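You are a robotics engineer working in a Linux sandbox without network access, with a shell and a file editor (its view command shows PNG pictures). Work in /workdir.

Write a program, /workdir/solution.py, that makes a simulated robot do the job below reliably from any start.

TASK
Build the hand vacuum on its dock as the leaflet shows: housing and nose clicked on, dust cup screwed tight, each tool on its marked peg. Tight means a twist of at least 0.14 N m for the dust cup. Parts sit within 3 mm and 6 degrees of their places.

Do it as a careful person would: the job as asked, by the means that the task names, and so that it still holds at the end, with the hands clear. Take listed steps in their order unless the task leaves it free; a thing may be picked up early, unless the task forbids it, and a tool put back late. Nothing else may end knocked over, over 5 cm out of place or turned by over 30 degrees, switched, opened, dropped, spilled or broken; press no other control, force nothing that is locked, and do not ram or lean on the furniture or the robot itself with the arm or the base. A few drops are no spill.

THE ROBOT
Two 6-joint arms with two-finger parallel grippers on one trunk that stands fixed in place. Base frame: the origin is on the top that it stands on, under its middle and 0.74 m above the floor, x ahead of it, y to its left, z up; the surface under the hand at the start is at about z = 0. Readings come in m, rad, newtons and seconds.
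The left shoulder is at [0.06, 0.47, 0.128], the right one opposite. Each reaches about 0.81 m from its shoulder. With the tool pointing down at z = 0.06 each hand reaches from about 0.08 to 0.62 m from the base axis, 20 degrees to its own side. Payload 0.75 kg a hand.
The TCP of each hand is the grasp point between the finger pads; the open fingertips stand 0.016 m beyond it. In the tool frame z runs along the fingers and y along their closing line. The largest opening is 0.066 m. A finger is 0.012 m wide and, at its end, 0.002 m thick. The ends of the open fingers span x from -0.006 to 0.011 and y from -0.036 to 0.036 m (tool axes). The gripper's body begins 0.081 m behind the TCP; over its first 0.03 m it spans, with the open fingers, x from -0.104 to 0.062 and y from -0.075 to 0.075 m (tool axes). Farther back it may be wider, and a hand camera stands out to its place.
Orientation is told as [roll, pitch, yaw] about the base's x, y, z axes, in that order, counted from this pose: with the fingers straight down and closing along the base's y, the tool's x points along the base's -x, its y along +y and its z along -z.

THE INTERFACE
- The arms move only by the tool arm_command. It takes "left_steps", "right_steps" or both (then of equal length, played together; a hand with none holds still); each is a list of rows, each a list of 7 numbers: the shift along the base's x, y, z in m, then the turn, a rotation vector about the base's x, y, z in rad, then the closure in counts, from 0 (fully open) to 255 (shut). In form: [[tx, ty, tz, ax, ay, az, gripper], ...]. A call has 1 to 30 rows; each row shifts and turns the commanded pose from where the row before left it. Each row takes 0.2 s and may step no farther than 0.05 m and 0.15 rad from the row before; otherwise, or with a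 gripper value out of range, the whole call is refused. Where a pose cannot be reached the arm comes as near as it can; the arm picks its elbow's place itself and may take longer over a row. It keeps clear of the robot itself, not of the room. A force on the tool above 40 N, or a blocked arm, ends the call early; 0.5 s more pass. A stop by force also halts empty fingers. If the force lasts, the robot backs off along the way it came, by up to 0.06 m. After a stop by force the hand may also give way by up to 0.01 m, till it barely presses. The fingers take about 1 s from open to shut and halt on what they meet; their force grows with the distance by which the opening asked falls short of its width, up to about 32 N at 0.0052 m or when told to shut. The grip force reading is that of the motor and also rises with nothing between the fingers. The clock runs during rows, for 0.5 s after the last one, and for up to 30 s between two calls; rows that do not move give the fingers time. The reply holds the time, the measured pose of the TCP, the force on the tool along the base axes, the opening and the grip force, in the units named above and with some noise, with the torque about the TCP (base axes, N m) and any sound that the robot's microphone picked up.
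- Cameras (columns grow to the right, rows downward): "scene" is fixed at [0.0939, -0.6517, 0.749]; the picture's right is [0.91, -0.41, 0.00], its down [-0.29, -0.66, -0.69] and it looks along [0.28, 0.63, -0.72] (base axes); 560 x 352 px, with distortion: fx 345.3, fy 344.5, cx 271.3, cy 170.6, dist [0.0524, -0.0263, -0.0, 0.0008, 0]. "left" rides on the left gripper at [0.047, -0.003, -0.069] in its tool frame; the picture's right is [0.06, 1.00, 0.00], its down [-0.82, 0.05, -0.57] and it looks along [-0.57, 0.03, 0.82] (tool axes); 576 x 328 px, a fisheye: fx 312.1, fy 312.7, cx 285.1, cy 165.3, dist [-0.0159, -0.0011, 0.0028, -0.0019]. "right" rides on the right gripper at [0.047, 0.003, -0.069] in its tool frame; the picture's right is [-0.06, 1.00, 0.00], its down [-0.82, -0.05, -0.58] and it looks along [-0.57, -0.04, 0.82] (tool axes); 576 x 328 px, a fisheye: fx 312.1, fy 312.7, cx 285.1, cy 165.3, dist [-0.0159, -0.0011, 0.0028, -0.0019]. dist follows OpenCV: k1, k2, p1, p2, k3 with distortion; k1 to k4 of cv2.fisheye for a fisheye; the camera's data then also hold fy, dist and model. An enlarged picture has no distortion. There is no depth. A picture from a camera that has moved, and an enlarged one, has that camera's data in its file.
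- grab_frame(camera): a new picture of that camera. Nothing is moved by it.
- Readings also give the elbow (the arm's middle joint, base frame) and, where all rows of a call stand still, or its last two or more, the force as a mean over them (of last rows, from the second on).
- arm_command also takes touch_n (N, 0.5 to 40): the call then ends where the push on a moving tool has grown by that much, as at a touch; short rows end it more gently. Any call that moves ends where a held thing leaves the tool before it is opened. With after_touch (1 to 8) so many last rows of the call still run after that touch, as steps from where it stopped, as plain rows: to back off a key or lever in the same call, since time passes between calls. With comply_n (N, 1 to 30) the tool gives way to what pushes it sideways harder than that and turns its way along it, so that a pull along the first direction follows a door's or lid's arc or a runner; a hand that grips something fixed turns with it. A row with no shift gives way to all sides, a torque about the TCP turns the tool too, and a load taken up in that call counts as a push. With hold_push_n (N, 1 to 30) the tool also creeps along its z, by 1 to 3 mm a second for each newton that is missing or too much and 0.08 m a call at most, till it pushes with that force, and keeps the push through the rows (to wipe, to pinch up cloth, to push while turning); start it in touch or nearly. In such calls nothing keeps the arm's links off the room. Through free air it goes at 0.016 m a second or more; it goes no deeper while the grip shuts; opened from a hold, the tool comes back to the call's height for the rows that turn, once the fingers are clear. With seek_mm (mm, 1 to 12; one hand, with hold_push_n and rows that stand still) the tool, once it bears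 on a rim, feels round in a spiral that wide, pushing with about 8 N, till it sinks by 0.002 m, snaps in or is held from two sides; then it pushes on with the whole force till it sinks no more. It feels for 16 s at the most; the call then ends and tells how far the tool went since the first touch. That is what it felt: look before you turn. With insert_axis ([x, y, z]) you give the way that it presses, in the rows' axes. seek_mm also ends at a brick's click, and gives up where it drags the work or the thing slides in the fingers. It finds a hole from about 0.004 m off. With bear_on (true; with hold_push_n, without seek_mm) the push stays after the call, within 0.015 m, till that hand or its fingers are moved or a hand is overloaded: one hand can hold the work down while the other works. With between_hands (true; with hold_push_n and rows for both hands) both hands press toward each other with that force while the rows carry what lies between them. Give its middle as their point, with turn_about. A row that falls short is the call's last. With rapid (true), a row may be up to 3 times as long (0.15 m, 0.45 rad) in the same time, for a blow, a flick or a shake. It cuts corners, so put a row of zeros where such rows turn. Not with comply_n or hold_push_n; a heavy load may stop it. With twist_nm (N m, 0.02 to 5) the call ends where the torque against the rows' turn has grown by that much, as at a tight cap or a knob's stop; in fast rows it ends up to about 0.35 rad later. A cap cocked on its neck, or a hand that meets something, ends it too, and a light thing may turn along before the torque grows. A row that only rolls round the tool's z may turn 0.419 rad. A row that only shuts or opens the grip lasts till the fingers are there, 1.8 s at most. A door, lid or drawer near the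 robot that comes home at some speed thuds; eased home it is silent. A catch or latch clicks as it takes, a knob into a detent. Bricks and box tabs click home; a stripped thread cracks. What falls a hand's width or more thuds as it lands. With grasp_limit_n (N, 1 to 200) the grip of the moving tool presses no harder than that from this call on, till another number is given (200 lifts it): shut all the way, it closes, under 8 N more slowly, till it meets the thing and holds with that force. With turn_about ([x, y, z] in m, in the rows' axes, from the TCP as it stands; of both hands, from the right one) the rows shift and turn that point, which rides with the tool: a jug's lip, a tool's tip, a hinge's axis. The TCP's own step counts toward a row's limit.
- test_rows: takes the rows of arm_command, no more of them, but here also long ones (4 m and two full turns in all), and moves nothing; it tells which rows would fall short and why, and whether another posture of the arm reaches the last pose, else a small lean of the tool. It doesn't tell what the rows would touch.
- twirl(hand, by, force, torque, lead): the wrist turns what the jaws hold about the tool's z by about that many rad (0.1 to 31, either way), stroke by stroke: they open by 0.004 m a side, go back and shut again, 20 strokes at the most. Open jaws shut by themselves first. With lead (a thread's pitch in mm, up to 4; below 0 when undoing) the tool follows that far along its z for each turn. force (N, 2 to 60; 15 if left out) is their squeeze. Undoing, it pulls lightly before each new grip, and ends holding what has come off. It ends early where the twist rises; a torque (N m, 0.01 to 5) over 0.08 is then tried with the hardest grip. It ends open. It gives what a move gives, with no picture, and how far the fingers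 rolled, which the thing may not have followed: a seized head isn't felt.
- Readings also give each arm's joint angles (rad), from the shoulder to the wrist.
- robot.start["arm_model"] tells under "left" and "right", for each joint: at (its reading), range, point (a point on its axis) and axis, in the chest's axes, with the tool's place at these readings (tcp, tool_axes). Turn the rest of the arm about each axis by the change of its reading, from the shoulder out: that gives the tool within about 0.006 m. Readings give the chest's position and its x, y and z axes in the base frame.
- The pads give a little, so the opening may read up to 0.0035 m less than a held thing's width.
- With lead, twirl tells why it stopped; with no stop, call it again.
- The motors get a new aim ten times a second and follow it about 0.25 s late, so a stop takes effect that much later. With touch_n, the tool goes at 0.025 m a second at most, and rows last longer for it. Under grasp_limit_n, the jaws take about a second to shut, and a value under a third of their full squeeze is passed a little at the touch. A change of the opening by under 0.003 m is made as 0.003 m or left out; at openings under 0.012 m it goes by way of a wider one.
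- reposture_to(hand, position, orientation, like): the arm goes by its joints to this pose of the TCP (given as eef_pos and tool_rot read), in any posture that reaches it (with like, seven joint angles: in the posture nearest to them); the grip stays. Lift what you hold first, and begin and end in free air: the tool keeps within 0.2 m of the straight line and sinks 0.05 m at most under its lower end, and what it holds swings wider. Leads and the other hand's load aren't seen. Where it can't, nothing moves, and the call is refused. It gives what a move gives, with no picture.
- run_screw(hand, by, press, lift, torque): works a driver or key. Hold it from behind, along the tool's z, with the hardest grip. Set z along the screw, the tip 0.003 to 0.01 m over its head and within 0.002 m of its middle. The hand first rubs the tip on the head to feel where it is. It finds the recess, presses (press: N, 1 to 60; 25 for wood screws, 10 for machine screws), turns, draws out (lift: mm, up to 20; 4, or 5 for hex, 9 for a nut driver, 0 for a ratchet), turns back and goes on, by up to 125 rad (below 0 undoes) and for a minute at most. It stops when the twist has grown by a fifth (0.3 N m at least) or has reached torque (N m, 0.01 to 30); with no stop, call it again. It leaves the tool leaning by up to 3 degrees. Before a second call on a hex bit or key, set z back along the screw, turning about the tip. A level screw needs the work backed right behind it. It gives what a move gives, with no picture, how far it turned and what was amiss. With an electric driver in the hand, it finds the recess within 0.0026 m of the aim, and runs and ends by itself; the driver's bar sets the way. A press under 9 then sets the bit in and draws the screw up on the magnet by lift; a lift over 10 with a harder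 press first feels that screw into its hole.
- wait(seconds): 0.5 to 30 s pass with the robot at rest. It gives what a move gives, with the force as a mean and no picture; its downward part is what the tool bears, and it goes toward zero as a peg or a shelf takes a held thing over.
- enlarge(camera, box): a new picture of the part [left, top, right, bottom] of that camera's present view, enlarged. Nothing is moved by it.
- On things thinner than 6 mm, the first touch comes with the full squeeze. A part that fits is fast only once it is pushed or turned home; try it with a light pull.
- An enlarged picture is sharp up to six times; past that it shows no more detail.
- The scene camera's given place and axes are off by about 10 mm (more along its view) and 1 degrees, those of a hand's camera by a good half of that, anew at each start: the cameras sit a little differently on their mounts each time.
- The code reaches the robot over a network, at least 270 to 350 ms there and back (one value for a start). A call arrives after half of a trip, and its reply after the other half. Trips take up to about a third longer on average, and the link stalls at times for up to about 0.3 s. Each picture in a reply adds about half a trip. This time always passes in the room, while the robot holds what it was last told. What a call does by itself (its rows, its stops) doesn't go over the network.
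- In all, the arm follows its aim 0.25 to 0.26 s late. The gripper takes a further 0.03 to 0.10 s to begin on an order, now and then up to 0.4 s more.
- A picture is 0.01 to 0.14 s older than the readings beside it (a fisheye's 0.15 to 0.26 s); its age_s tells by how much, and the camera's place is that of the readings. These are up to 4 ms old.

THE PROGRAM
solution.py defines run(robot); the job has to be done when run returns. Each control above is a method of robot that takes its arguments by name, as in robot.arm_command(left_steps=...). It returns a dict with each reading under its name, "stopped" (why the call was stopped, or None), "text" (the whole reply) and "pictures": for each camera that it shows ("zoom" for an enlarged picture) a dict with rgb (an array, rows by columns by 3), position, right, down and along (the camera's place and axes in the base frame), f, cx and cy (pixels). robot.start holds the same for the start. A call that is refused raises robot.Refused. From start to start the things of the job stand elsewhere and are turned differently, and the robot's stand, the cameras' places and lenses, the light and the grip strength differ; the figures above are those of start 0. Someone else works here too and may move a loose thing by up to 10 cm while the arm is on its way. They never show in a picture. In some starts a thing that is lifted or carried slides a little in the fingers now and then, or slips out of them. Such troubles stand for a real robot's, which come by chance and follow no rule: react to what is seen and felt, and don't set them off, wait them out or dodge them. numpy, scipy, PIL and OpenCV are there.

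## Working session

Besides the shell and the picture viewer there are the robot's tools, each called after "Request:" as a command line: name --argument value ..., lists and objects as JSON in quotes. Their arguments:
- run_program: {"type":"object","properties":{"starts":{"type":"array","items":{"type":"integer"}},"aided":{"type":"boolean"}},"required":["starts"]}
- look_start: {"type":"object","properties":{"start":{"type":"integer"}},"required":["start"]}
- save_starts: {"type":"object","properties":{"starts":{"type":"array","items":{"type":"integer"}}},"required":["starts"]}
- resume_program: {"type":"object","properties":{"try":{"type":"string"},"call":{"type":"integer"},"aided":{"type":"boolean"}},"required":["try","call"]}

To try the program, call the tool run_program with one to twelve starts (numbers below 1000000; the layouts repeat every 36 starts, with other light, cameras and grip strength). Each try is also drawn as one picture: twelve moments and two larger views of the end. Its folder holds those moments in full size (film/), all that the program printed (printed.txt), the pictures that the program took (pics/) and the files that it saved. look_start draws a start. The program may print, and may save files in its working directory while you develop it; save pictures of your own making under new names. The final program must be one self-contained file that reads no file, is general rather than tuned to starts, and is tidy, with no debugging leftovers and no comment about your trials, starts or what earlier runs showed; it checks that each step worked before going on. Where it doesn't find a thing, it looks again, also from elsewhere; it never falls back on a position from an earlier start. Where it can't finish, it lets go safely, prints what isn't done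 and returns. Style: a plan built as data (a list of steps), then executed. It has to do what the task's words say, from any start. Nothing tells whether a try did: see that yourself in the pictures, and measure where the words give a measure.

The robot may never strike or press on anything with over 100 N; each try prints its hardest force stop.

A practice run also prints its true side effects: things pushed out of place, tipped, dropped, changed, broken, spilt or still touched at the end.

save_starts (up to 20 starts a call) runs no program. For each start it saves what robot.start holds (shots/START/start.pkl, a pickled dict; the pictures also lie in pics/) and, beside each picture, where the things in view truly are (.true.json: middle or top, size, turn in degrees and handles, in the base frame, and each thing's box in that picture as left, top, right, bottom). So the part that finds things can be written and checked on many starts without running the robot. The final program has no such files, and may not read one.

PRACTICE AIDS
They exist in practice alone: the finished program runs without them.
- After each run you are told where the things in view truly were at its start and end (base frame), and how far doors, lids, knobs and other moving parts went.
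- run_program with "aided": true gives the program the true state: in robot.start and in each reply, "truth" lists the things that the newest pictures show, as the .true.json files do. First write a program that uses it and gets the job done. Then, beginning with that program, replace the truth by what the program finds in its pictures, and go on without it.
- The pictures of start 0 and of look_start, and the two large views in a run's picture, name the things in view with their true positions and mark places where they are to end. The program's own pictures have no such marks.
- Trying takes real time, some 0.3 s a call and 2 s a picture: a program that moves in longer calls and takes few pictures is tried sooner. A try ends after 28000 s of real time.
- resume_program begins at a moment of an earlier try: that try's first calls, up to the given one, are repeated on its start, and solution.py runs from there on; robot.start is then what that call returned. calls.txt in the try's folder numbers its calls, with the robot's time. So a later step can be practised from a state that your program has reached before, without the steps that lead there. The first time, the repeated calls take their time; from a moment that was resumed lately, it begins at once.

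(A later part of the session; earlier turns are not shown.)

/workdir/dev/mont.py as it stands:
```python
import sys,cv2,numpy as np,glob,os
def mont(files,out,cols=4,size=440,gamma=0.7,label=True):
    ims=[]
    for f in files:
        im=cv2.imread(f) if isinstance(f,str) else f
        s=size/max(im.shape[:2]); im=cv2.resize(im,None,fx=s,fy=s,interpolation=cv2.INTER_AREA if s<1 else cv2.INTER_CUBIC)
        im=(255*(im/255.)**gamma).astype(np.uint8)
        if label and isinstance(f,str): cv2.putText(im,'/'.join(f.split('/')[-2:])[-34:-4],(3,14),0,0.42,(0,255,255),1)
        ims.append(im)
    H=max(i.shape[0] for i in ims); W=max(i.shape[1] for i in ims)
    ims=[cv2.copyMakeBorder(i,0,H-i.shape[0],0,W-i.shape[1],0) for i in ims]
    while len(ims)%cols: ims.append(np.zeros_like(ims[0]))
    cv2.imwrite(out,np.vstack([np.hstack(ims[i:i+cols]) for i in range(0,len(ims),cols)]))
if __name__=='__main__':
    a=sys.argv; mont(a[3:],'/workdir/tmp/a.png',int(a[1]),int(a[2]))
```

```bash
cd /workdir && grep -v "follow\|kept" runs/016_start1/log.txt | awk '/===== put the foam/{p=1} p' | cut -c1-230 | head -190
```

```text
 160   332   85 ===== put the foam filter on the motor housing
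 160   332   85 checkpoint put_foam_filter call 160
 164   339   86 look foam filter [('foam', 35, 0.97, 0), ('foam', 35, 0.97, 0), ('foam', 35, 0.94, 176), ('foam', 34, 0.94, 176), ('foam', 34, 0.94, 176), ('foam', 21, 0.59, 112)]
 164   339   86   fit [[0.66 0.64]] [0.4489 0.0776 0.0242] 0.1
 164   339   86 plan 0.46 left tilt 15 direct
 167   344   86 reach foam filter left score 0.58 share 0.88 [ 0.7  0.8  0.2  0.1 -0.2 -0. ]
 169   349   86      settle [ 1.1  1.1 -0.2 -0.1 -0.1  0.2]
 170   351   86   shut 0.0325 for 0.037 1.5
 172   354   87   in hand 0.56 moved [-2.  -0.4 -0.9  0.4 -0.  -0. ] width 0.0325
 172   354   87   over 0.34
 177   365   87   in hand 0.56 moved [ 0.2  0.  -0.3 -0.2  0.4 -0. ] width 0.0325
 177   365   88   compare [[0.55, 0.41], [0.42, 0.5]] base moved [-0.4 -0.8 -2. ] lean 0.3
 177   365   88    error [-0.8  1.2 46.7] lean 0.5 yaw -50.2
 178   368   88     sink 23.5 off [ 0.2 -0.3 26.5 -0.1  0.2 -0. ] [ 0.8  -1.27  1.39  0.05  0.01 -0.02]
 179   370   88     sink 15.7 off [ 0.1 -0.1 18.1  0.   0.3  0. ] [ 1.05 -1.5   1.26  0.03  0.04 -0.03]
 180   373   88     sink 7.8 off [-0.2  0.3  4.9  0.3  0.4 -0.4] [ 0.75 -1.92  0.45  0.01 -0.04 -0.02]
 181   374   88     sink 0.0 off [-0.2 -0.  -0.5  0.1  0.4  0.1] [ 0.92 -1.86  1.09 -0.01  0.01 -0.06]
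 182   376   88   short -0.5 
 186   379   89   compare [[0.45, 0.5], [0.46, 0.53]] base moved [-0.5  0.1  1.7] lean 0.3
 186   379   89    error [-0.6  0.5 -0.3] lean 0.3 yaw -49.9
 186   379   89 ===== put the pleated filter on the motor housing
 186   379   89 checkpoint put_pleated_filter call 186
 191   392   89 look pleated filter [('plea', 26, 0.94, 0), ('plea', 26, 0.93, 0), ('plea', 26, 0.92, 1), ('plea', 16, 0.49, 168), ('plea', 16, 0.47, 170), ('plea', 7, 0.28, 79)]
 191   392   90   fit [[0.53 0.52]] [0.3751 0.3228 0.0309] 0.2
 191   392   90 plan 0.01 left tilt 30 direct
 194   399   90 reach pleated filter left score 0.53 share 0.93 [-0.5 -0.3  1.   0.2  0.1 -0. ]
 196   403   90      settle [ 0.7  0.4  0.6 -0.  -0.6  0.1]
 197   405   90   shut 0.0287 for 0.029 30.7
 199   407   90   in hand 0.56 moved [-0.5 -0.4 -1.  -0.3 -0.   0.2] width 0.0287
 199   407   90   over 0.05
 204   418   91   in hand 0.52 moved [ 0.1 -0.1 -0.1  0.1  0.  -0. ] width 0.0287
 204   418   92   compare [[0.52, 0.48], [0.36, 0.36]] base moved [-0.3  1.  -0.5] lean 0.3
 204   418   92    error [ 0.2 -0.2 23.8] lean 0.1 yaw -30.0
 205   422   92     sink 13.5 off [ 0.8  0.7 15.3  0.1 -0.   0.4] [ 1.08 -1.13  0.85  0.06  0.04  0.01]
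 206   423   92     sink 5.2 off [ 0.7 -0.1  6.9 -0.3 -0.   0.7] [ 0.97 -1.68  0.6   0.04  0.06  0.02]
 207   425   92     sink -3.0 off [ 0.4 -0.6  0.1 -0.3 -0.   0.2] [0.25 0.   2.3  0.09 0.03 0.01]
 208   427   92   short 0.1 
 212   430   93   compare [[0.49, 0.45], [0.34, 0.51]] base moved [-0.9 -0.3 -0.4] lean 0.3
 212   430   93    error [-0.3  0.1  0.1] lean 0.4 yaw -29.9
 212   430   93 ===== put the mesh shroud on the motor housing
 212   430   93 checkpoint put_mesh_shroud call 212
 217   446   94 look mesh shroud [('mesh', 26, 0.67, 0), ('mesh', 26, 0.67, 0), ('mesh', 25, 0.65, 1), ('mesh', 12, 0.26, 177), ('mesh', 11, 0.25, 177), ('mesh', 2, 0.06, 104)]
 217   446   94   fit [[0.5  0.55]] [ 0.241  -0.41    0.0385] 0.2
 217   446   94 plan 0.32 right tilt 45 direct
 220   453   94 reach mesh shroud right score 0.51 share 0.58 [ 0.4 -0.1 -0.4 -0.1 -0.1 -0. ]
 222   458   95      settle [ 1.9  0.6  1.5  0.3 -0.8 -0.2]
 223   460   95      settle [ 0.9  0.6  1.8  0.2 -0.4 -0.3]
 224   461   95      settle [ 0.6  0.   3.5  0.  -0.3 -0.2]
 225   463   95   shut 0.0409 for 0.043000000000000003 31.0
 227   465   95   in hand 0.69 moved [ 2.3  0.6 -2.8  0.1 -0.1  0.1] width 0.0409
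 227   465   95   over 0.06
 232   479   96   in hand 0.65 moved [-0.1  0.  -0.  -0.1 -0.1 -0.1] width 0.0409
 232   479   96   compare [[0.65, 0.59], [0.22, 0.39]] base moved [ 1.2 -2.5 -0.9] lean 0.6
 232   479   96    error [-0.5  4.5 54.7] lean 0.3 yaw 50.1
 235   482   97   in hand 0.66 moved [-0.   0.1 -0.1 -0.1 -0.3 -0.1] width 0.0409
 235   482   97   compare [[0.66, 0.6], [0.0, 0.39]] base moved [ 0.7  0.3 -0.1] lean 0.5
 235   482   97    error [ 0.5  1.2 54.8] lean 0.6 yaw 49.6
 236   486   97     sink 48.5 off [ 0.6  0.6 48.8  0.3 -0.4 -0.1] [ 0.79  1.25  0.65 -0.07  0.05  0.  ]
 237   488   97     sink 38.2 off [-0.1  0.3 37.4  0.3 -0.1 -0.5] [ 1.35  1.25  0.7  -0.05  0.01  0.03]
 238   490   98     sink 27.9 off [-0.8  0.  24.6 -0.3  0.4 -0.1] [-0.61 -1.19 -0.01  0.01 -0.02 -0.03]
 239   491   98     sink 17.6 off [ 0.2 -0.2 17.7 -0.1 -0.1 -0.1] [ 1.27  1.    0.42 -0.04  0.05  0.  ]
 240   493   98     sink 7.3 off [-0.3  0.1  8.   0.2 -0.  -0.5] [ 1.16  1.64  0.58 -0.04 -0.02  0.01]
 241   495   98     sink -3.0 off [-0.1  0.6  1.4  0.7  0.1 -0.4] [-0.86 -1.98  4.69 -0.08 -0.06 -0.01]
 242   497   98   short 1.4 
 246   500   99   compare [[0.58, 0.57], [0.52, 0.4]] base moved [-1.   2.5  1.7] lean 0.2
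 246   500   99    error [-0.3 -1.3  0.7] lean 0.2 yaw 49.7
 246   500   99 ===== put the dust cup on the motor housing
 246   500   99 checkpoint put_dust_cup call 246
 251   516  100 look dust cup [('dust', 59, 0.86, 89), ('dust', 59, 0.86, 89), ('dust', 59, 0.84, 88), ('dust', 27, 0.35, 88), ('dust', 26, 0.38, 87), ('dust', 9, 0.13, 76)]
 251   516  100   fit [[0.55 0.44]] [ 0.2108 -0.2679  0.0367] 89.8
 251   516  101 plan 0.45 right tilt 45 direct
 254   524  101 reach dust cup right score 0.42 share 0.64 [-0.5 -1.4 -1.   0.   0.2  0. ]
 256   528  101      settle [-0.5  0.7  1.1  0.8  0.4 -0.2]
 257   530  101   shut 0.0483 for 0.05 30.5
 259   532  101   in hand 0.41 moved [ 1.2  0.4 -2.7 -0.3  0.2  0.3] width 0.0483
 259   532  101   over 0.1
 264   546  103   in hand 0.5 moved [-0.   0.  -0.1 -0.1 -0.1  0.1] width 0.0483
 264   546  104   compare [[0.5, 0.61], [0.0, 0.4]] base moved [-1.  -0.1  0. ] lean 0.3
 264   546  104    error [ 0.2 -0.5 72.9] lean 0.2 yaw 20.2
 265   550  104     sink 64.5 off [ 0.5 -0.8 67.1 -0.2  0.1  0.3] [ 0.94  1.42  0.41 -0.03  0.06  0.  ]
 266   552  104     sink 54.9 off [ 0.3 -0.6 56.6 -0.1  0.1  0.4] [ 0.71  1.3   0.73 -0.05  0.04 -0.01]
 267   554  104     sink 45.2 off [ 0.8 -0.4 48.2  0.  -0.   0.5] [ 0.52  0.94  0.53 -0.1   0.02  0.  ]
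 268   556  104     sink 35.6 off [ 0.1  0.1 37.6  0.3 -0.   0.6] [ 0.81  1.12  0.81 -0.02  0.   -0.02]
 269   558  104     sink 25.9 off [-0.4  0.8 28.1  0.3  0.1  0.8] [-0.01  0.58  0.3  -0.07 -0.02  0.  ]
 270   560  104     sink 16.3 off [-1.   0.5 16.7  0.1  0.2  0.9] [ 0.24 -0.17  0.63 -0.03  0.01  0.  ]
 271   561  104     sink 6.6 off [-0.2  1.1 10.1  0.3 -0.1  1.1] [ 0.27 -0.58  2.53 -0.18  0.01  0.01]
 272   563  104     sink -3.0 off [ 1.9  2.4  4.4  0.8 -0.6  1.2] [ 0.18 -0.53  6.08 -0.22 -0.05 -0.03]
 273   565  104   short 4.4 
 277   568  105   compare [[0.49, 0.54], [0.0, 0.58]] base moved [ 0.5  1.  -1.1] lean 0.1
 277   568  106    error [-0.1  0.3  4.5] lean 0.1 yaw 21.2
 277   568  106 ===== screw the dust cup tight
 277   568  106 checkpoint screw_dust_cup call 277
 277   568  106   grip motor housing right 90 0.05
 281   581  107 reach motor housing right score 0.46 share 0.24 [ 1.6 -2.  -0.2 -0.2 -0.3 -0. ]
 283   586  107      settle [ 1.   0.5  4.1  0.5 -0.2 -0. ]
 284   588  107      settle [ 0.3 -0.2  1.5 -0.  -0.8  0.3]
 285   589  107   shut 0.0479 for 0.05 31.1
 285   589  107   stroke left tilt 15 by 120 cost 0.68 [ 1.1394  0.4563  1.0666 -0.2476  1.5335  1.2405] [ 0.9614  0.4183  1.1276  0.2252  1.4615 -1.04  ]
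 288   595  108 reach dust cup left score 0.48 share 0.58 [ 0.3 -1.   1.4  0.  -0.3 -0. ]
 290   600  108      settle [ 1.3  0.6  1.9 -0.  -0.1  0.1]
 291   602  108      settle [ 1.4  0.3  2.6 -0.1 -0.2  0.1]
 292   603  108      settle [-0.2 -0.3  1.5 -0.3  0.3  0.1]
 293   605  108   shut 0.049 for 0.05 18.0
 294   610  108     turn 0 off [ -0.1   0.8  -1.7   0.3   0.1 -60.1] [ 2.35 -3.82  4.86  0.08 -0.03  0.04] [ 0.6   1.05 -0.15 -0.03  0.03 -0.03] 
 294   610  108       truth {'name': 'dust cup', 'centre': [0.314, 0.035, 0.182], 'size': [0.05, 0.05, 0.087], 'yaw': -171.0, 'tilt': 0, 'foot_top_z': [0.138, 0.225]}
 295   615  108     turn 0 off [   0.     0.    -2.3    0.1    0.9 -119.9] [-1.8   2.98  2.71  0.16 -0.02 -0.01] [ 0.33 -0.57 -0.1   0.07  0.06  0.  ] 
 295   615  108       truth {'name': 'dust cup', 'centre': [0.315, 0.034, 0.181], 'size': [0.05, 0.05, 0.087], 'yaw': 128.0, 'tilt': 0, 'foot_top_z': [0.138, 0.225]}
 298   618  108       truth {'name': 'dust cup', 'centre': [0.314, 0.035, 0.181], 'size': [0.05, 0.05, 0.087], 'yaw': 128.0, 'tilt': 0, 'foot_top_z': [0.138, 0.225]}
 300   625  108   shut 0.0483 for 0.05 18.2
 301   630  108     turn 1 off [  0.4  -0.    1.1  -0.1  -0.2 -60.1] [ 2.65 -4.41  4.86  0.01 -0.18  0.09] [ 0.34  1.48  0.04 -0.08  0.    0.02] 
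 301   630  108       truth {'name': 'dust cup', 'centre': [0.314, 0.035, 0.181], 'size': [0.05, 0.05, 0.087], 'yaw': 68.0, 'tilt': 0, 'foot_top_z': [0.137, 0.224]}
 302   635  108     turn 1 off [  -0.5   -0.4   -0.3   -0.1    0.3 -120. ] [-1.47  1.47  4.15 -0.13 -0.24  0.03] [ 0.92  0.32  0.29  0.01  0.03 -0.05] 
 302   635  108       truth {'name': 'dust cup', 'centre': [0.314, 0.035, 0.18], 'size': [0.05, 0.05, 0.087], 'yaw': 9.0, 'tilt': 0, 'foot_top_z': [0.137, 0.224]}
 305   637  108       truth {'name': 'dust cup', 'centre': [0.314, 0.035, 0.18], 'size': [0.05, 0.05, 0.087], 'yaw': 9.0, 'tilt': 0, 'foot_top_z': [0.137, 0.224]}
 307   644  108   shut 0.049 for 0.05 17.9
 308   649  108     turn 2 off [ -0.2   1.1   0.3   0.1   0.  -60.1] [ 0.95 -2.4   3.45 -0.03 -0.2   0.03] [ 0.17  1.4  -0.12 -0.09 -0.03 -0.01] 
 308   649  108       truth {'name': 'dust cup', 'centre': [0.314, 0.035, 0.18], 'size': [0.05, 0.05, 0.087], 'yaw': -51.0, 'tilt': 0, 'foot_top_z': [0.136, 0.223]}
 309   654  108     turn 2 off [   1.     1.3    0.5    0.2    0.3 -119.7] [-1.74  2.52  4.26 -0.06 -0.24  0.04] [ 0.16  0.34  0.    0.01 -0.01 -0.03] 
 309   654  108       truth {'name': 'dust cup', 'centre': [0.314, 0.035, 0.179], 'size': [0.05, 0.05, 0.087], 'yaw': -111.0, 'tilt': 0, 'foot_top_z': [0.136, 0.223]}
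 312   657  108       truth {'name': 'dust cup', 'centre': [0.314, 0.035, 0.179], 'size': [0.05, 0.05, 0.087], 'yaw': -111.0, 'tilt': 0, 'foot_top_z': [0.136, 0.223]}
 314   664  108   shut 0.049 for 0.05 18.0
 315   668  108     turn 3 off [  0.6   0.6   0.4   0.1  -0.2 -60. ] [ 1.34 -2.48  3.69  0.   -0.21  0.05] [ 0.18  1.34  0.02 -0.1   0.02 -0.04] 
 315   668  108       truth {'name': 'dust cup', 'centre': [0.314, 0.035, 0.179], 'size': [0.05, 0.05, 0.087], 'yaw': -171.0, 'tilt': 0, 'foot_top_z': [0.135, 0.222]}
 316   673  108     turn 3 off [  -0.5    0.3    0.1    0.     0.2 -119.7] [-1.36  1.89  4.73  0.11  0.08  0.11] [ 0.09 -0.11 -0.02  0.04 -0.09 -0.03] 
 316   673  108       truth {'name': 'dust cup', 'centre': [0.314, 0.035, 0.178], 'size': [0.05, 0.05, 0.087], 'yaw': 129.0, 'tilt': 0, 'foot_top_z': [0.135, 0.222]}
 319   676  108       truth {'name': 'dust cup', 'centre': [0.314, 0.035, 0.178], 'size': [0.05, 0.05, 0.087], 'yaw': 129.0, 'tilt': 0, 'foot_top_z': [0.135, 0.222]}
 321   683  108   shut 0.0483 for 0.05 17.6
 322   688  108     turn 4 off [ -0.5   1.2  -0.4  -0.    0.2 -59.6] [ 1.02 -2.83  5.52  0.28 -0.13  0.29] [ 0.3   0.66  0.13 -0.12  0.02 -0.17] 
 322   688  108       truth {'name': 'dust cup', 'centre': [0.314, 0.035, 0.178], 'size': [0.05, 0.05, 0.087], 'yaw': 70.0, 'tilt': 0, 'foot_top_z': [0.134, 0.221]}
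 323   693  109     turn 4 off [   1.2    2.3   -4.    -0.2    1.  -119.2] [-2.39  2.81  0.98 -0.08 -0.17  0.31] [ 0.01 -0.26  0.04  0.06  0.01 -0.33] 
 323   693  109       truth {'name': 'dust cup', 'centre': [0.315, 0.035, 0.178], 'size': [0.05, 0.05, 0.087], 'yaw': 64.0, 'tilt': 0, 'foot_top_z': [0.134, 0.221]}
 326   696  109       truth {'name': 'dust cup', 'centre': [0.315, 0.035, 0.178], 'size': [0.05, 0.05, 0.087], 'yaw': 64.0, 'tilt': 0, 'foot_top_z': [0.134, 0.221]}
 328   703  109   shut 0.0486 for 0.05 18.3
 329   708  109     turn 5 off [  0.3   1.3  -3.9  -0.    0.4 -59.3] [ 1.58 -3.31  3.2   0.04 -0.02  0.39] [-0.64  0.59 -0.3   0.03 -0.05 -0.33] 
 329   708  109       truth {'name': 'dust cup', 'centre': [0.314, 0.035, 0.178], 'size': [0.05, 0.05, 0.087], 'yaw': 57.0, 'tilt': 0, 'foot_top_z': [0.134, 0.221]}
 330   713  109     turn 5 off [   2.9    2.9   -5.8    0.1    1.3 -118.9] [-1.12  1.61  0.3   0.13  0.07  0.49] [-0.73 -0.01  0.14 -0.04 -0.05 -0.48] 
 330   713  109       truth {'name': 'dust cup', 'centre': [0.316, 0.034, 0.178], 'size': [0.05, 0.05, 0.087], 'yaw': 56.0, 'tilt': 0, 'foot_top_z': [0.134, 0.222]}
 333   716  109       truth {'name': 'dust cup', 'centre': [0.316, 0.034, 0.178], 'size': [0.05, 0.05, 0.087], 'yaw': 56.0, 'tilt': 0, 'foot_top_z': [0.134, 0.222]}
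 335   723  109   shut 0.049 for 0.05 18.4
 336   728  109     turn 6 off [  0.7   2.   -4.4   0.3   0.6 -59.2] [ 1.59 -3.3   3.31  0.06  0.01  0.41] [-0.73  1.   -0.3  -0.03 -0.05 -0.39] 
 336   728  109       truth {'name': 'dust cup', 'centre': [0.315, 0.035, 0.178], 'size': [0.05, 0.05, 0.087], 'yaw': 56.0, 'tilt': 0, 'foot_top_z': [0.134, 0.221]}
 337   732  109     turn 6 off [   2.4    2.8   -4.6   -0.     0.8 -119. ] [-1.18  1.37  0.26 -0.1  -0.23  0.45] [-0.6   2.06 -0.11  0.   -0.02 -0.4 ] 
 337   732  109       truth {'name': 'dust cup', 'centre': [0.316, 0.034, 0.178], 'size': [0.05, 0.05, 0.087], 'yaw': 56.0, 'tilt': 0, 'foot_top_z': [0.134, 0.222]}
 340   735  109       truth {'name': 'dust cup', 'centre': [0.316, 0.034, 0.178], 'size': [0.05, 0.05, 0.087], 'yaw': 56.0, 'tilt': 0, 'foot_top_z': [0.134, 0.222]}
 342   742  109   shut 0.049 for 0.05 18.2
 343   747  109     turn 7 off [ -0.    1.7  -3.4  -0.    0.5 -59. ] [ 1.78 -3.75  2.72  0.05 -0.03  0.41] [-0.19  1.17  0.08 -0.05 -0.13 -0.38] 
 343   747  109       truth {'name': 'dust cup', 'centre': [0.315, 0.034, 0.178], 'size': [0.05, 0.05, 0.087], 'yaw': 56.0, 'tilt': 0, 'foot_top_z': [0.134, 0.221]}
 344   752  109     turn 7 off [   2.5    3.5   -4.8    0.1    1.  -119. ] [-1.67  2.66  0.33 -0.03 -0.11  0.49] [-0.44  0.76  0.01  0.07 -0.04 -0.45] 
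 344   752  109       truth {'name': 'dust cup', 'centre': [0.315, 0.034, 0.178], 'size': [0.05, 0.05, 0.087], 'yaw': 56.0, 'tilt': 0, 'foot_top_z': [0.134, 0.222]}
 347   755  109       truth {'name': 'dust cup', 'centre': [0.316, 0.034, 0.178], 'size': [0.05, 0.05, 0.087], 'yaw': 56.0, 'tilt': 0, 'foot_top_z': [0.134, 0.222]}
 349   762  109   shut 0.049 for 0.05 17.6
 350   767  109     turn 8 off [ -0.2   4.2  -3.6   0.2   0.7 -59.1] [ 0.73 -1.67  3.28  0.04 -0.07  0.41] [-0.51  0.13  0.27 -0.03 -0.03 -0.41] 
 350   767  109       truth {'name': 'dust cup', 'centre': [0.318, 0.033, 0.178], 'size': [0.05, 0.05, 0.087], 'yaw': 55.0, 'tilt': 1, 'foot_top_z': [0.134, 0.222]}
 351   773  109   !! arm_command stopped in row 19 (left hand): the held thing left the tool; the commanded pose is now the measured one {'stopped in row 19 (left hand)': 'the held thing left the tool; the commanded pose is now th
 351   773  109 ##### TROUBLE the left arm was stopped: stopped in row 19 (left hand): the held thing left the tool; the commanded pose is now the measured one
 356   784  109   !! reset left False [ 0.2188 -0.5721  1.8615  0.0162  1.6528 -0.0782] [ 0.0348 -0.0121 -0.0373 -0.0266  0.0219  0.0241]
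 362   794  110 dock again [[0.58 0.58]] [ 1.3 -0.4  0.4  0.   0.1  0.1]
 363   798  110   !! reset right False [ 0.2188 -0.5721  1.8615  0.0162  1.6528 -0.0782] [-0.03   -0.0038 -0.0041  0.012   0.0065 -0.0404]
 369   808  111   compare [[0.53, 0.51], [0.61, 0.52]] base moved [0.6 0.3 0.9] lean 0.3
 369   808  112    error [-0.   0.2 -0.2] lean 0.2 yaw -0.0
 369   808  112 ===== screw the dust cup tight
 369   808  112 checkpoint screw_dust_cup_1 call 369
 369   808  112   grip motor housing right 75 0.14
 373   820  112 reach motor housing right score 0.52 share 0.48 [ 0.3 -2.4 -1.   0.   0.1  0. ]
 375   824  112      settle [ 1.7 -0.3  2.   0.1 -0.5  0.1]
 376   826  112      settle [ 0.2 -0.9  4.5  0.6  0.2  0.5]
 377   828  112      settle [ 0.3 -0.7  4.8  0.6  0.1  0.5]
 378   830  112   shut 0.0479 for 0.05 31.0
 378   830  112   stroke left tilt 15 by 120 cost 0.93 [ 1.1399  0.4939  1.0158 -0.2579  1.5856  1.3891] [ 0.968   0.399   1.1689  0.2015  1.4055 -0.8838]
 381   835  113 reach dust cup left score 0.49 share 0.52 [-0.7 -0.6  0.4 -0.  -0.1 -0. ]
 383   840  113      settle [ 2.5  0.9  4.  -0.4 -0.2  0.3]
 384   841  113      settle [ 0.4  0.5  4.3 -0.5  0.5  0.2]
 385   843  113      settle [ 0.6 -1.4  3.9 -1.   0.4  0. ]
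 386   844  113   shut 0.0486 for 0.05 18.7
 387   849  113     turn 0 off [  1.2  -1.4  -2.3  -0.1  -0.3 -59.7] [ 3.42 -6.93  4.54  0.03 -0.07  0.23] [-1.48  4.89  0.76 -0.06 -0.01 -0.24] 
 387   849  113       truth {'name': 'dust cup', 'centre': [0.303, 0.045, 0.179], 'size': [0.05, 0.05, 0.087], 'yaw': 51.0, 'tilt': 6, 'foot_top_z': [0.133, 0.225]}
 388   854  113   !! arm_command stopped in row 20 (left hand): the held thing left the tool; the commanded pose is now the measured one {'heard': 'pop', 'stopped in row 20 (left hand)': 'the held thing left the tool; the commande
 388   854  113 ##### TROUBLE the left arm was stopped: stopped in row 20 (left hand): the held thing left the tool; the commanded pose is now the measured one
 393   866  113   !! reset left False [ 0.2188 -0.5721  1.8615  0.0162  1.6528 -0.0782] [ 0.0278 -0.0081 -0.0393 -0.0206  0.0129  0.0211]
 398   876  113   !! reset right False [ 1.4782  0.1915  1.3292 -0.286   1.5504  1.3287] [ 0.0126  0.0277 -0.0518 -0.0138  0.0339  0.0207]
 401   879  114 dock again [[0.58 0.56]] [-0.7 -0.1 -0.8  0.1 -0.  -0. ]
 406   892  116   compare [[0.47, 0.5], [0.5, 0.48]] base moved [-0.2  0.2  0.8] lean 0.3
 406   892  116    error [-0.2  0.4  1. ] lean 0.2 yaw -0.0
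 406   892  116 ===== screw the dust cup tight
 406   892  116 checkpoint screw_dust_cup_2 call 406
 406   892  116   grip motor housing right 75 0.08
 410   903  116 reach motor housing right score 0.52 share 0.04 [ 0.9 -2.6  0.  -0.6 -1.   0. ]
 412   908  116      settle [ 1.6  0.3  2.9  0.2 -0.4  0.1]
 413   909  116      settle [ 0.3 -0.2  0.3  0.   0.6 -0.4]
 414   911  116   shut 0.0483 for 0.05 31.3
```

```bash
cd /workdir && f(){ grep -v "follow\|kept\|checkpoint" runs/016_start$1/log.txt | awk "/$2/{p=1} p" | sed -E "s/truth \{'name': 'dust cup', //; s/'size'[^y]*//" | cut -c1-170 | head -$3; }; echo START4; f 4 "===== put the dust cup" 62; echo START18; f 18 "===== put the mesh" 32
```

```text
START4
 244   488   98 ===== put the dust cup on the motor housing
 249   502   99 look dust cup [('dust', 58, 0.84, 88), ('dust', 58, 0.84, 89), ('dust', 45, 0.65, 85), ('dust', 27, 0.39, 81), ('dust', 20, 0.31, 95), ('dust', 4, 0.06, 9
 249   502   99   fit [[0.43 0.5 ]] [ 0.1723 -0.2531  0.0369] 89.0
 249   502  100 plan 0.1 right tilt 45 direct
 252   511  100 reach dust cup right score 0.47 share 0.56 [-0.4 -0.8  0.6  0.   0.1 -0. ]
 254   516  100      settle [ 1.4  0.5  1.5  0.1 -0.5 -0. ]
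 255   517  100      settle [ 0.9  0.2  2.5  0.1 -0.3  0.1]
 256   519  100      settle [ 0.5  0.2  1.7  0.1 -0.1  0. ]
 257   520  100   shut 0.048 for 0.05 32.8
 259   523  101   in hand 0.43 moved [-0.  -0.1 -0.2 -0.3 -0.7  0.3] width 0.048
 259   523  101   over 0.08
 264   535  102   in hand 0.54 moved [ 1.1 -0.5 -1.1  0.2  0.7 -0.2] width 0.048
 264   535  102   compare [[0.54, 0.51], [0.0, 0.44]] base moved [-3.2  2.3  1.1] lean 0.2
 264   535  102    error [ 3.8 -4.8 74.9] lean 0.7 yaw -50.2
 267   538  103   in hand 0.52 moved [ 0.1 -0.  -0.   0.   0.  -0. ] width 0.048
 267   538  103   compare [[0.52, 0.52], [0.0, 0.44]] base moved [-0.5  0.3 -0.1] lean 0.2
 267   538  103    error [ 1.5 -0.7 75.4] lean 0.4 yaw -49.9
 268   542  103     sink 64.5 off [ 0.9  0.  67.1 -0.1 -0.   0.1] [ 0.92  1.32  1.05 -0.04  0.03  0.  ]
 269   544  103     sink 54.9 off [ 0.9 -0.2 57.5 -0.1 -0.  -0. ] [ 1.35  0.83  0.81 -0.04 -0.02 -0.01]
 270   546  103     sink 45.2 off [ 1.5 -0.1 49.2 -0.  -0.2 -0.1] [ 1.25  0.6   0.78 -0.04  0.02  0.01]
 271   547  103     sink 35.6 off [ 1.   0.9 39.2  0.3 -0.4  0.2] [ 1.23  0.2   0.76 -0.06  0.04 -0.02]
 272   549  103     sink 25.9 off [ 1.9  0.3 28.8  0.7 -0.3 -0.7] [ 1.24  0.7   0.44 -0.08  0.04  0.01]
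 273   551  103     sink 16.3 off [ 1.2  1.6 18.8  0.3 -0.3  0.3] [-0.08 -0.15  0.59 -0.06 -0.02 -0.03]
 274   553  103     sink 6.6 off [ 3.   1.3 10.1  1.1 -0.2 -1. ] [ 1.21  0.71  3.5  -0.19 -0.01 -0.03]
 275   554  103     sink -3.0 off [ 2.4  1.7  2.3  0.4 -0.6  0.5] [-0.07 -0.39  4.12 -0.01 -0.06  0.  ]
 276   556  103   short 2.3 
 280   559  105   compare [[0.48, 0.49], [0.0, 0.46]] base moved [ 0.8 -1.6 -1.6] lean 0.4
 280   559  105    error [ 0.2 -0.6  3.8] lean 0.2 yaw -49.4
 280   559  105 ===== screw the dust cup tight
 280   559  105   grip motor housing left 90 0.06
 284   570  106 reach motor housing left score 0.46 share 0.11 [ 0.4 -0.1 -0.2 -0.7  0.2  0. ]
 286   575  106      settle [-0.9 -0.5 -3.2  0.1  0.2 -0.1]
 287   577  106      settle [-0.7 -0.5 -2.9 -0.   0.3  0. ]
 288   578  106      settle [-0.4 -0.6 -1.5 -0.4  0.5  0.1]
 289   580  106   shut 0.048 for 0.05 32.9
 289   580  106   stroke right tilt 30 by 120 cost 0.82 [ 0.7212  0.5729  0.9852  0.5011  1.4263 -1.2895] [ 1.0587  0.5419  1.0379 -0.4905  1.3695  1.229 ]
 292   585  106 reach dust cup right score 0.43 share 0.34 [ 0.7  0.4  1.   0.3 -0.2  0. ]
 294   590  106      settle [-1.5 -1.6  0.2  0.  -0.   0.2]
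 295   592  106      settle [-0.9 -1.1  0.3  0.2 -0.2  0.1]
 296   593  106   shut 0.0488 for 0.05 18.9
 297   598  107     turn 0 off [  0.5   0.2  -3.9  -0.4   0.3 -60.5] [2.67 2.27 3.95 0.03 0.22 0.  ] [-0.54  0.29  0.    0.08 -0.13 -0.07] 
 297   598  107       'centre': [0.409, -0.039, 0.182], yaw': -157.0, 'tilt': 0, 'foot_top_z': [0.138, 0.225]}
 298   603  107     turn 0 off [   1.2   -0.    -3.7   -0.2   -0.5 -120.2] [-1.06 -2.59  2.76  0.2   0.06  0.04] [ 0.23 -0.26 -0.13  0.01 -0.09 -0.05] 
 298   603  107       'centre': [0.409, -0.039, 0.181], yaw': 143.0, 'tilt': 1, 'foot_top_z': [0.138, 0.225]}
 301   606  107       'centre': [0.409, -0.039, 0.181], yaw': 143.0, 'tilt': 1, 'foot_top_z': [0.138, 0.225]}
 303   613  107   shut 0.0484 for 0.05 19.4
 304   618  107     turn 1 off [  0.8   0.7  -0.3  -0.1  -0.  -59.8] [ 2.29  2.24  4.63  0.01 -0.02  0.05] [ 0.87 -0.69  0.19  0.06 -0.03 -0.03] 
 304   618  107       'centre': [0.409, -0.039, 0.181], yaw': 83.0, 'tilt': 0, 'foot_top_z': [0.137, 0.224]}
 305   623  107     turn 1 off [   1.1   -0.9   -0.7   -0.1   -0.6 -120.1] [-1.8  -4.18  4.53  0.17  0.08  0.07] [-0.54  0.89 -0.14 -0.08  0.   -0.01] 
 305   623  107       'centre': [0.409, -0.039, 0.18], yaw': 23.0, 'tilt': 0, 'foot_top_z': [0.137, 0.224]}
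 308   625  107       'centre': [0.409, -0.039, 0.18], yaw': 23.0, 'tilt': 0, 'foot_top_z': [0.137, 0.224]}
 310   632  107   shut 0.0491 for 0.05 18.3
 311   637  107     turn 2 off [  0.6   0.6  -1.2   0.1   0.1 -60. ] [3.51 3.81 5.04 0.01 0.02 0.05] [ 0.24 -1.07 -0.39  0.05 -0.11  0.  ] 
 311   637  107       'centre': [0.409, -0.039, 0.18], yaw': -38.0, 'tilt': 0, 'foot_top_z': [0.136, 0.223]}
 312   642  107     turn 2 off [   2.4   -0.3    0.     0.2   -0.3 -120.1] [-1.39 -2.82  4.28  0.05  0.04  0.07] [ 0.18  0.    0.06  0.02  0.   -0.03] 
 312   642  107       'centre': [0.409, -0.039, 0.179], yaw': -98.0, 'tilt': 0, 'foot_top_z': [0.136, 0.223]}
 315   645  107       'centre': [0.409, -0.039, 0.179], yaw': -98.0, 'tilt': 0, 'foot_top_z': [0.136, 0.223]}
 317   652  107   shut 0.0484 for 0.05 18.8
 318   657  107     turn 3 off [  0.8   0.8   0.3   0.1   0.  -59.9] [2.66 3.03 4.75 0.   0.   0.09] [-0.1  -0.62  0.23  0.02 -0.08  0.  ] 
 318   657  107       'centre': [0.41, -0.039, 0.179], yaw': -158.0, 'tilt': 0, 'foot_top_z': [0.135, 0.222]}
 319   662  107     turn 3 off [   1.5   -0.1   -0.6    0.1   -0.5 -119.9] [-1.79 -3.39  4.52  0.1  -0.07  0.08] [-0.26  0.87  0.02 -0.06  0.1   0.  ] 
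 319   662  107       'centre': [0.41, -0.039, 0.178], yaw': 142.0, 'tilt': 0, 'foot_top_z': [0.135, 0.222]}
START18
 282   585  111 ===== put the mesh shroud on the motor housing
 287   600  113 look mesh shroud [('mesh', 18, 0.46, 0), ('mesh', 18, 0.46, 1), ('mesh', 17, 0.45, 1), ('mesh', 6, 0.13, 178), ('mesh', 5, 0.12, 179), ('mesh', -3, -0.08,
 287   600  113   fit [[0.46 0.4 ]] [0.2033 0.0177 0.038 ] 0.3
 287   600  114 plan 0.03 right tilt 45 direct
 291   611  114 reach mesh shroud right score 0.5 share 0.61 [-0.5 -1.2 -0.  -0.4  0.2 -0. ]
 293   616  114      settle [ 1.2 -0.6 -1.6 -0.4 -0.2 -0.2]
 294   617  114      settle [ 0.5 -0.1 -1.9 -0.3  0.1 -0.1]
 295   619  114      settle [ 0.1 -1.2 -3.1 -0.3  0.4 -0.3]
 296   621  114   shut 0.0416 for 0.043000000000000003 28.2
 298   623  114   in hand 0.47 moved [ 2.8  0.5  1.4 -0.2  0.7  0.1] width 0.0416
 298   623  114   over 0.07
 303   633  115   in hand 0.43 moved [ 0.2 -0.  -0.2  0.   0.  -0. ] width 0.0416
 303   633  116   compare [[0.43, 0.6], [0.0, 0.34]] base moved [-0.1 -2.2 -0.6] lean 0.6
 303   633  116    error [-0.6  3.7 59.3] lean 0.1 yaw 60.2
 304   637  116     sink 48.5 off [ 0.1 -0.1 47.2 -0.3 -0.2 -0.5] [ 0.66  1.77  0.74 -0.02  0.01 -0.01]
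 305   639  116     sink 38.2 off [-0.2 -0.4 37.3 -0.2 -0.2 -0.4] [ 0.19  1.95  0.48 -0.03  0.03 -0.02]
 306   641  116     sink 27.9 off [-0.7  0.4 29.1 -0.1 -0.2  0.1] [ 0.22  1.15  0.64 -0.06  0.03 -0.03]
 307   643  116     sink 17.6 off [ 0.4 -1.  16.5  0.1 -0.7  0.2] [ 0.47  1.38  0.61 -0.02  0.01 -0.04]
 308   644  116     sink 7.3 off [ 0.4  0.9  9.7 -0.4 -0.5  0.4] [ 0.12 -0.01  0.53  0.02 -0.03  0.04]
 309   646  116     sink -3.0 off [ 0.7  1.8  2.4  0.3 -1.   0.8] [ 0.24  2.28  4.31 -0.02  0.09 -0.02]
 310   648  116   short 2.4 
 314   651  117   compare [[0.49, 0.5], [0.0, 0.37]] base moved [-0.2  1.2 -0.3] lean 0.6
 314   651  117    error [0.5 2.  2.7] lean 0.1 yaw 60.9
 314   651  117 ##### TROUBLE the mesh shroud does not sit in its place
 314   651  117    at [('carry_out', 1995), ('put', 2111), ('put_on', 2138), ('inspect', 2162)]
 319   664  118 dock again [[0.52 0.5 ]] [ 0.8  1.3  0.4 -0.1 -0.   0. ]
 323   672  119   compare [[0.0, 0.0], [0.57, 0.56]] base moved [0.  0.6 0.6] lean 0.6
 323   672  120   compare [[0.0, 0.0], [0.58, 0.56]] base moved [0.  0.7 0.3] lean 0.8
 323   672  120   compare [[0.0, 0.0], [0.59, 0.55]] base moved [0.  0.8 0. ] lean 0.9
 327   680  121   compare [[0.0, 0.0], [0.53, 0.38]] base moved [-0.9 -0.1  0.5] lean 0.5
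 327   680  121   compare [[0.0, 0.0], [0.54, 0.46]] base moved [-1.  -0.   0.4] lean 0.7
 327   680  122   compare [[0.0, 0.0], [0.55, 0.46]] base moved [-0.8  0.3 -0.1] lean 0.8
```

```bash
cd /workdir && f(){ grep -v "follow\|kept\|checkpoint" runs/016_start$1/log.txt | awk "/$2/{p=1} p" | sed -E "s/truth \{'name': 'dust cup', //; s/'size'[^y]*//" | cut -c1-190 | head -$3; }; echo START4; f 4 "turn 4 off" 200 | grep -v "shut\|^.* 'centre'" | head -60; ls runs/016_start18 | grep -i "mesh" | tr '\n' ' '
```

```text
START4
 325   676  107     turn 4 off [  0.8   0.3  -1.3   0.2  -0.4 -59.4] [ 2.66  2.67  5.07  0.07 -0.07  0.25] [-0.05  0.26 -0.24  0.05 -0.12 -0.17] 
 326   682  107     turn 4 off [   9.6   -4.9   -1.7    0.6   -1.  -120.2] [ 2.67 -1.94  3.89  0.01  0.02  0.14] [ 0.09 -2.   -0.08 -0.11 -0.21 -0.01] 
 332   697  108     turn 5 off [ -0.5   5.2  -0.4   0.9  -0.1 -59.5] [ 5.53  7.81  5.07  0.07 -0.06  0.11] [  3.6  -11.69  -0.34  -0.14  -0.7   -0.16] 
 333   702  108     turn 5 off [  15.   -10.9   -2.6    0.1   -0.9 -121.1] [ 2.99 -3.72  2.83  0.09  0.17  0.23] [-0.76 -1.78 -1.14 -0.27 -0.55 -0.22] 
 339   718  108     turn 6 off [ -0.3   5.1  -0.4   0.9  -0.5 -59.4] [ 5.88  8.64  4.41 -0.03  0.04  0.21] [  3.42 -10.3   -1.27  -0.06  -0.57  -0.3 ] 
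 340   723  108     turn 6 off [  13.9  -10.    -3.6    0.3   -0.8 -121. ] [ 2.51 -3.37  2.62  0.03  0.13  0.23] [-0.25 -1.7  -0.91 -0.23 -0.39 -0.22] 
 346   738  108     turn 7 off [ -1.1   5.6   0.2   1.1  -0.3 -58.9] [ 5.91  8.15  4.84 -0.08 -0.08  0.31] [  3.55 -10.38  -0.74  -0.04  -0.49  -0.34] 
 347   743  108     turn 7 off [  13.5   -9.8   -3.2    0.3   -1.1 -120.9] [ 2.74 -3.07  2.65  0.15  0.09  0.21] [-0.7  -2.05  0.01 -0.22 -0.54 -0.22] 
 353   758  108     turn 8 off [ -1.9   5.1  -0.5   1.   -0.2 -59.4] [5.23 8.28 3.98 0.07 0.   0.08] [  3.3  -10.72  -0.58  -0.05  -0.66  -0.19] 
 354   763  108     turn 8 off [  12.9   -9.8   -3.4    0.4   -0.8 -121.1] [ 3.26 -3.07  2.12  0.24  0.13  0.19] [-0.72 -1.95 -0.09 -0.26 -0.52 -0.24] 
 360   779  108     turn 9 off [ -1.8   5.7  -0.9   1.   -0.5 -59. ] [ 5.76  8.42  4.17 -0.11 -0.1   0.15] [ 3.16 -9.7  -0.42 -0.04 -0.49 -0.24] 
 361   784  108     turn 9 off [  13.    -9.3   -3.9    0.6   -0.7 -120.7] [ 3.47 -2.31  2.36  0.14  0.16  0.32] [-0.26 -2.71  0.14 -0.24 -0.56 -0.26] 
 367   799  108     turn 10 off [ -3.2   5.6  -0.7   0.9  -0.3 -58.9] [ 5.38  8.3   4.78 -0.05  0.01  0.32] [  2.75 -10.26  -0.59  -0.18  -0.47  -0.32] 
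 368   804  108   !! arm_command None {'heard': 'pop'}
 368   804  108     turn 10 off [  18.3  -13.7   -0.5    0.7   -0.8 -121.1] [ 3.72 -4.23  4.47  0.22  0.42  0.49] [-1.6  -1.15  1.72 -0.34 -0.69 -0.42] pop
 374   819  109     turn 11 off [ -5.6  -0.6  -5.   -0.6   0.  -58.6] [-1.61 -1.36  4.74 -0.02  0.11  0.4 ] [ 0.4   1.48  3.17 -0.06  0.18 -0.42] pop
 375   824  109   !! arm_command stopped in row 16 (right hand): the held thing left the tool; the commanded pose is now the measured one {'stopped in row 16 (right hand)': 'the held thing l
 375   824  109 ##### TROUBLE the right arm was stopped: stopped in row 16 (right hand): the held thing left the tool; the commanded pose is now the measured one
 381   838  109   !! reset right True [ 1.3084  0.2556  1.1921 -0.1637  1.6315  1.1988] [ 0.0076 -0.0093 -0.0253 -0.0135  0.0091  0.0054]
 385   844  110 dock again [[0.55 0.5 ]] [ 0.9 -1.1  0.6 -0.1  0.1  1.7]
 389   852  112   compare [[0.49, 0.47], [0.09, 0.18]] base moved [ 6.3  4.3 -3.5] lean 1.3
 389   852  113   compare [[0.47, 0.47], [0.25, 0.37]] base moved [5.9 4.7 3.2] lean 4.0
 389   852  114    error [ 0.2 -0.4  0.6] lean 7.6 yaw 0.1
 393   861  116   compare [[0.47, 0.45], [0.26, 0.24]] base moved [-3.3 -4.9  0.1] lean 3.5
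 393   861  117   compare [[0.47, 0.45], [0.3, 0.39]] base moved [-3.5 -4.9 -0.4] lean 5.1
 393   861  117    error [-2.   0.1  1. ] lean 7.6 yaw 0.1
 393   861  117 ##### NOT IN PLACE dust cup
 397   871  119   compare [[0.33, 0.26], [0.19, 0.03]] base moved [-7.1  0.5 -1.8] lean 1.3
 397   871  119   compare [[0.32, 0.24], [0.27, 0.03]] base moved [-7.5 -0.1 -1.2] lean 3.6
 397   871  120   compare [[0.33, 0.23], [0.1, 0.52]] base moved [-4.  -9.8  6.3] lean 4.5
 401   883  122   compare [[0.24, 0.18], [0.27, 0.1]] base moved [-5.9 -0.  -0.9] lean 1.4
 401   883  123   compare [[0.25, 0.2], [0.39, 0.14]] base moved [-6.3 -1.4  1.7] lean 3.9
 401   883  123   compare [[0.25, 0.2], [0.4, 0.17]] base moved [-6.4 -1.9  2.4] lean 4.1
 401   883  124 ##### NOT IN PLACE mesh shroud
 405   893  125   compare [[0.0, 0.0], [0.43, 0.19]] base moved [-6.6 -3.2  0.7] lean 0.9
 405   893  125   compare [[0.0, 0.0], [0.49, 0.26]] base moved [-7.2 -3.7  1.8] lean 2.6
 405   893  126   compare [[0.0, 0.0], [0.55, 0.43]] base moved [-7.6 -4.   1.2] lean 6.1
 409   903  127   compare [[0.0, 0.0], [0.47, 0.23]] base moved [-5.6 -2.   0.2] lean 0.7
 409   903  128   compare [[0.0, 0.0], [0.5, 0.24]] base moved [-5.8 -2.1  0.2] lean 2.1
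 409   903  128   compare [[0.0, 0.0], [0.55, 0.49]] base moved [-6.4 -2.4 -0.3] lean 6.0
 409   903  129 ##### NOT IN PLACE pleated filter
 413   911  130   compare [[0.13, 0.0], [0.24, 0.49]] base moved [-5.4 -2.6  0.8] lean 1.4
 413   911  130   compare [[0.1, 0.0], [0.19, 0.51]] base moved [-6.8 -2.1  0.8] lean 1.2
 413   911  131   compare [[0.0, 0.0], [0.47, 0.62]] base moved [-7.7 -2.7 -0.4] lean 6.9
 417   919  132   compare [[0.0, 0.0], [0.41, 0.28]] base moved [-5.2 -1.5 -0.6] lean 1.2
 417   919  132   compare [[0.0, 0.0], [0.48, 0.33]] base moved [-5.5 -1.9 -0.9] lean 3.1
 417   919  133   compare [[0.0, 0.0], [0.59, 0.49]] base moved [-6.6 -2.9 -0.6] lean 6.1
 417   919  133 ##### NOT IN PLACE foam filter
 421   930  134   compare [[0.36, 0.5], [0.15, 0.14]] base moved [-9.9 -1.5  3.2] lean 1.2
 421   930  135   compare [[0.42, 0.43], [0.16, 0.19]] base moved [-6.3 -6.   2.9] lean 2.2
 421   930  135   compare [[0.43, 0.49], [0.42, 0.4]] base moved [-13.8  -7.8   1.5] lean 7.4
 421   930  135    error [-1.8 -1.5  0.2] lean 7.1 yaw -0.0
 425   940  137   compare [[0.48, 0.38], [0.12, 0.14]] base moved [-4.3 -1.9  2.4] lean 0.8
 425   940  137   compare [[0.47, 0.4], [0.18, 0.16]] base moved [-4.8 -2.   1.4] lean 1.9
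 425   940  138   compare [[0.47, 0.4], [0.3, 0.47]] base moved [-7.1 -7.7 -0.7] lean 6.9
 425   940  138    error [-0.8 -1.8  0.7] lean 6.7 yaw -0.0
 425   940  138 ##### NOT IN PLACE motor housing
 429   947  139   compare [[0.18, 0.19], [0.15, 0.36]] base moved [-0.   0.4  2.3] lean 0.5
 429   947  139   compare [[0.18, 0.18], [0.18, 0.42]] base moved [-0.6  0.2  1.7] lean 1.6
 429   947  140   compare [[0.18, 0.19], [0.42, 0.53]] base moved [-4.9 -6.   1.1] lean 7.0
cp_put_mesh_shroud.pkl v098_look_mesh_shroud.jpg v098_look_mesh_shroud.pkl v099_look_mesh_shroud.jpg v099_look_mesh_shroud.pkl v100_take_mesh_shroud.jpg v100_take_mesh_shroud.pkl v101_hand_mesh_shroud.jpg v101_hand_mesh_shroud.pkl v102_hand_mesh_shroud.jpg v102_hand_mesh_shroud.pkl v103_own_mesh_shroud.jpg v103_own_mesh_shroud.pkl v104_side_mesh_shroud.jpg v104_side_mesh_shroud.pkl v105_own_mesh_shroud.jpg v105_own_mesh_shroud.pkl v106_side_mesh_shroud.jpg v106_side_mesh_shroud.pkl 
```

```bash
cd /workdir && sed -n '324,328p' runs/016_start4/calls.txt | cut -c1-400; grep -n "^ 32[4-9]\|^ 33[0-2]" runs/016_start4/log.txt | cut -c1-200; ls runs/016_start4 | grep -v "^v\|^cp"; grep -h "joints allow\|it has an f" -r runs/01[0-5]*/log.txt | head -3
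```

```text
324 671.4 s arm_command
325 676.4 s arm_command
326 682.0 s arm_command
327 683.3 s arm_command
328 684.7 s arm_command
440: 324   671  107   shut 0.0488 for 0.05 18.7
441: 325   676  107       follow right 19 [ -1.   0.   5.   2.  -9. -15.]
442: 325   676  107     turn 4 off [  0.8   0.3  -1.3   0.2  -0.4 -59.4] [ 2.66  2.67  5.07  0.07 -0.07  0.25] [-0.05  0.26 -0.24  0.05 -0.12 -0.17] 
443: 325   676  107       truth {'name': 'dust cup', 'centre': [0.409, -0.039, 0.178], 'size': [0.05, 0.05, 0.087], 'yaw': 84.0, 'tilt': 0, 'foot_top_z': [0.134, 0.221]}
444: 326   682  107       follow right 19 [-14.   4.   3. -15. -11.  -5.]
445: 326   682  107     turn 4 off [   9.6   -4.9   -1.7    0.6   -1.  -120.2] [ 2.67 -1.94  3.89  0.01  0.02  0.14] [ 0.09 -2.   -0.08 -0.11 -0.21 -0.01] 
446: 326   682  107       truth {'name': 'dust cup', 'centre': [0.402, -0.042, 0.179], 'size': [0.05, 0.05, 0.087], 'yaw': 73.0, 'tilt': 3, 'foot_top_z': [0.133, 0.224]}
447: 329   685  107     kept v101_turn
448: 329   685  107       truth {'name': 'dust cup', 'centre': [0.403, -0.041, 0.179], 'size': [0.05, 0.05, 0.087], 'yaw': 73.0, 'tilt': 2, 'foot_top_z': [0.134, 0.223]}
449: 330   690  107       follow right 19 [-0.  3. -1.  5. -1. -6.]
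450: 331   692  107   shut 0.0488 for 0.05 18.7
451: 332   697  107       follow right 19 [  6.   2.   3.   2. -21.  -4.]
452: 332   697  108     turn 5 off [ -0.5   5.2  -0.4   0.9  -0.1 -59.5] [ 5.53  7.81  5.07  0.07 -0.06  0.11] [  3.6  -11.69  -0.34  -0.14  -0.7   -0.16] 
453: 332   697  108       truth {'name': 'dust cup', 'centre': [0.399, -0.047, 0.179], 'size': [0.05, 0.05, 0.087], 'yaw': 70.0, 'tilt': 5, 'foot_top_z': [0.133, 0.226]}
calls.txt
film
film.png
log.txt
pics
printed.txt
solution.py
   2     4    1   !! arm_command None {"left joints allow a turn about the tool's z of": [2.967, -3.142]}
   4     8    1   !! arm_command None {"right joints allow a turn about the tool's z of": [3.142, -2.967]}
   5     9    1   !! arm_command None {"left joints allow a turn about the tool's z of": [2.967, -3.142]}
```

```bash
cd /workdir && python3 dev/mont.py 4 440 runs/016_start18/v10[3-6]*.jpg $(ls runs/016_start4/v*_turn.jpg | sed -n '1p;4p;5p;6p')
```

```text
(no output)
```

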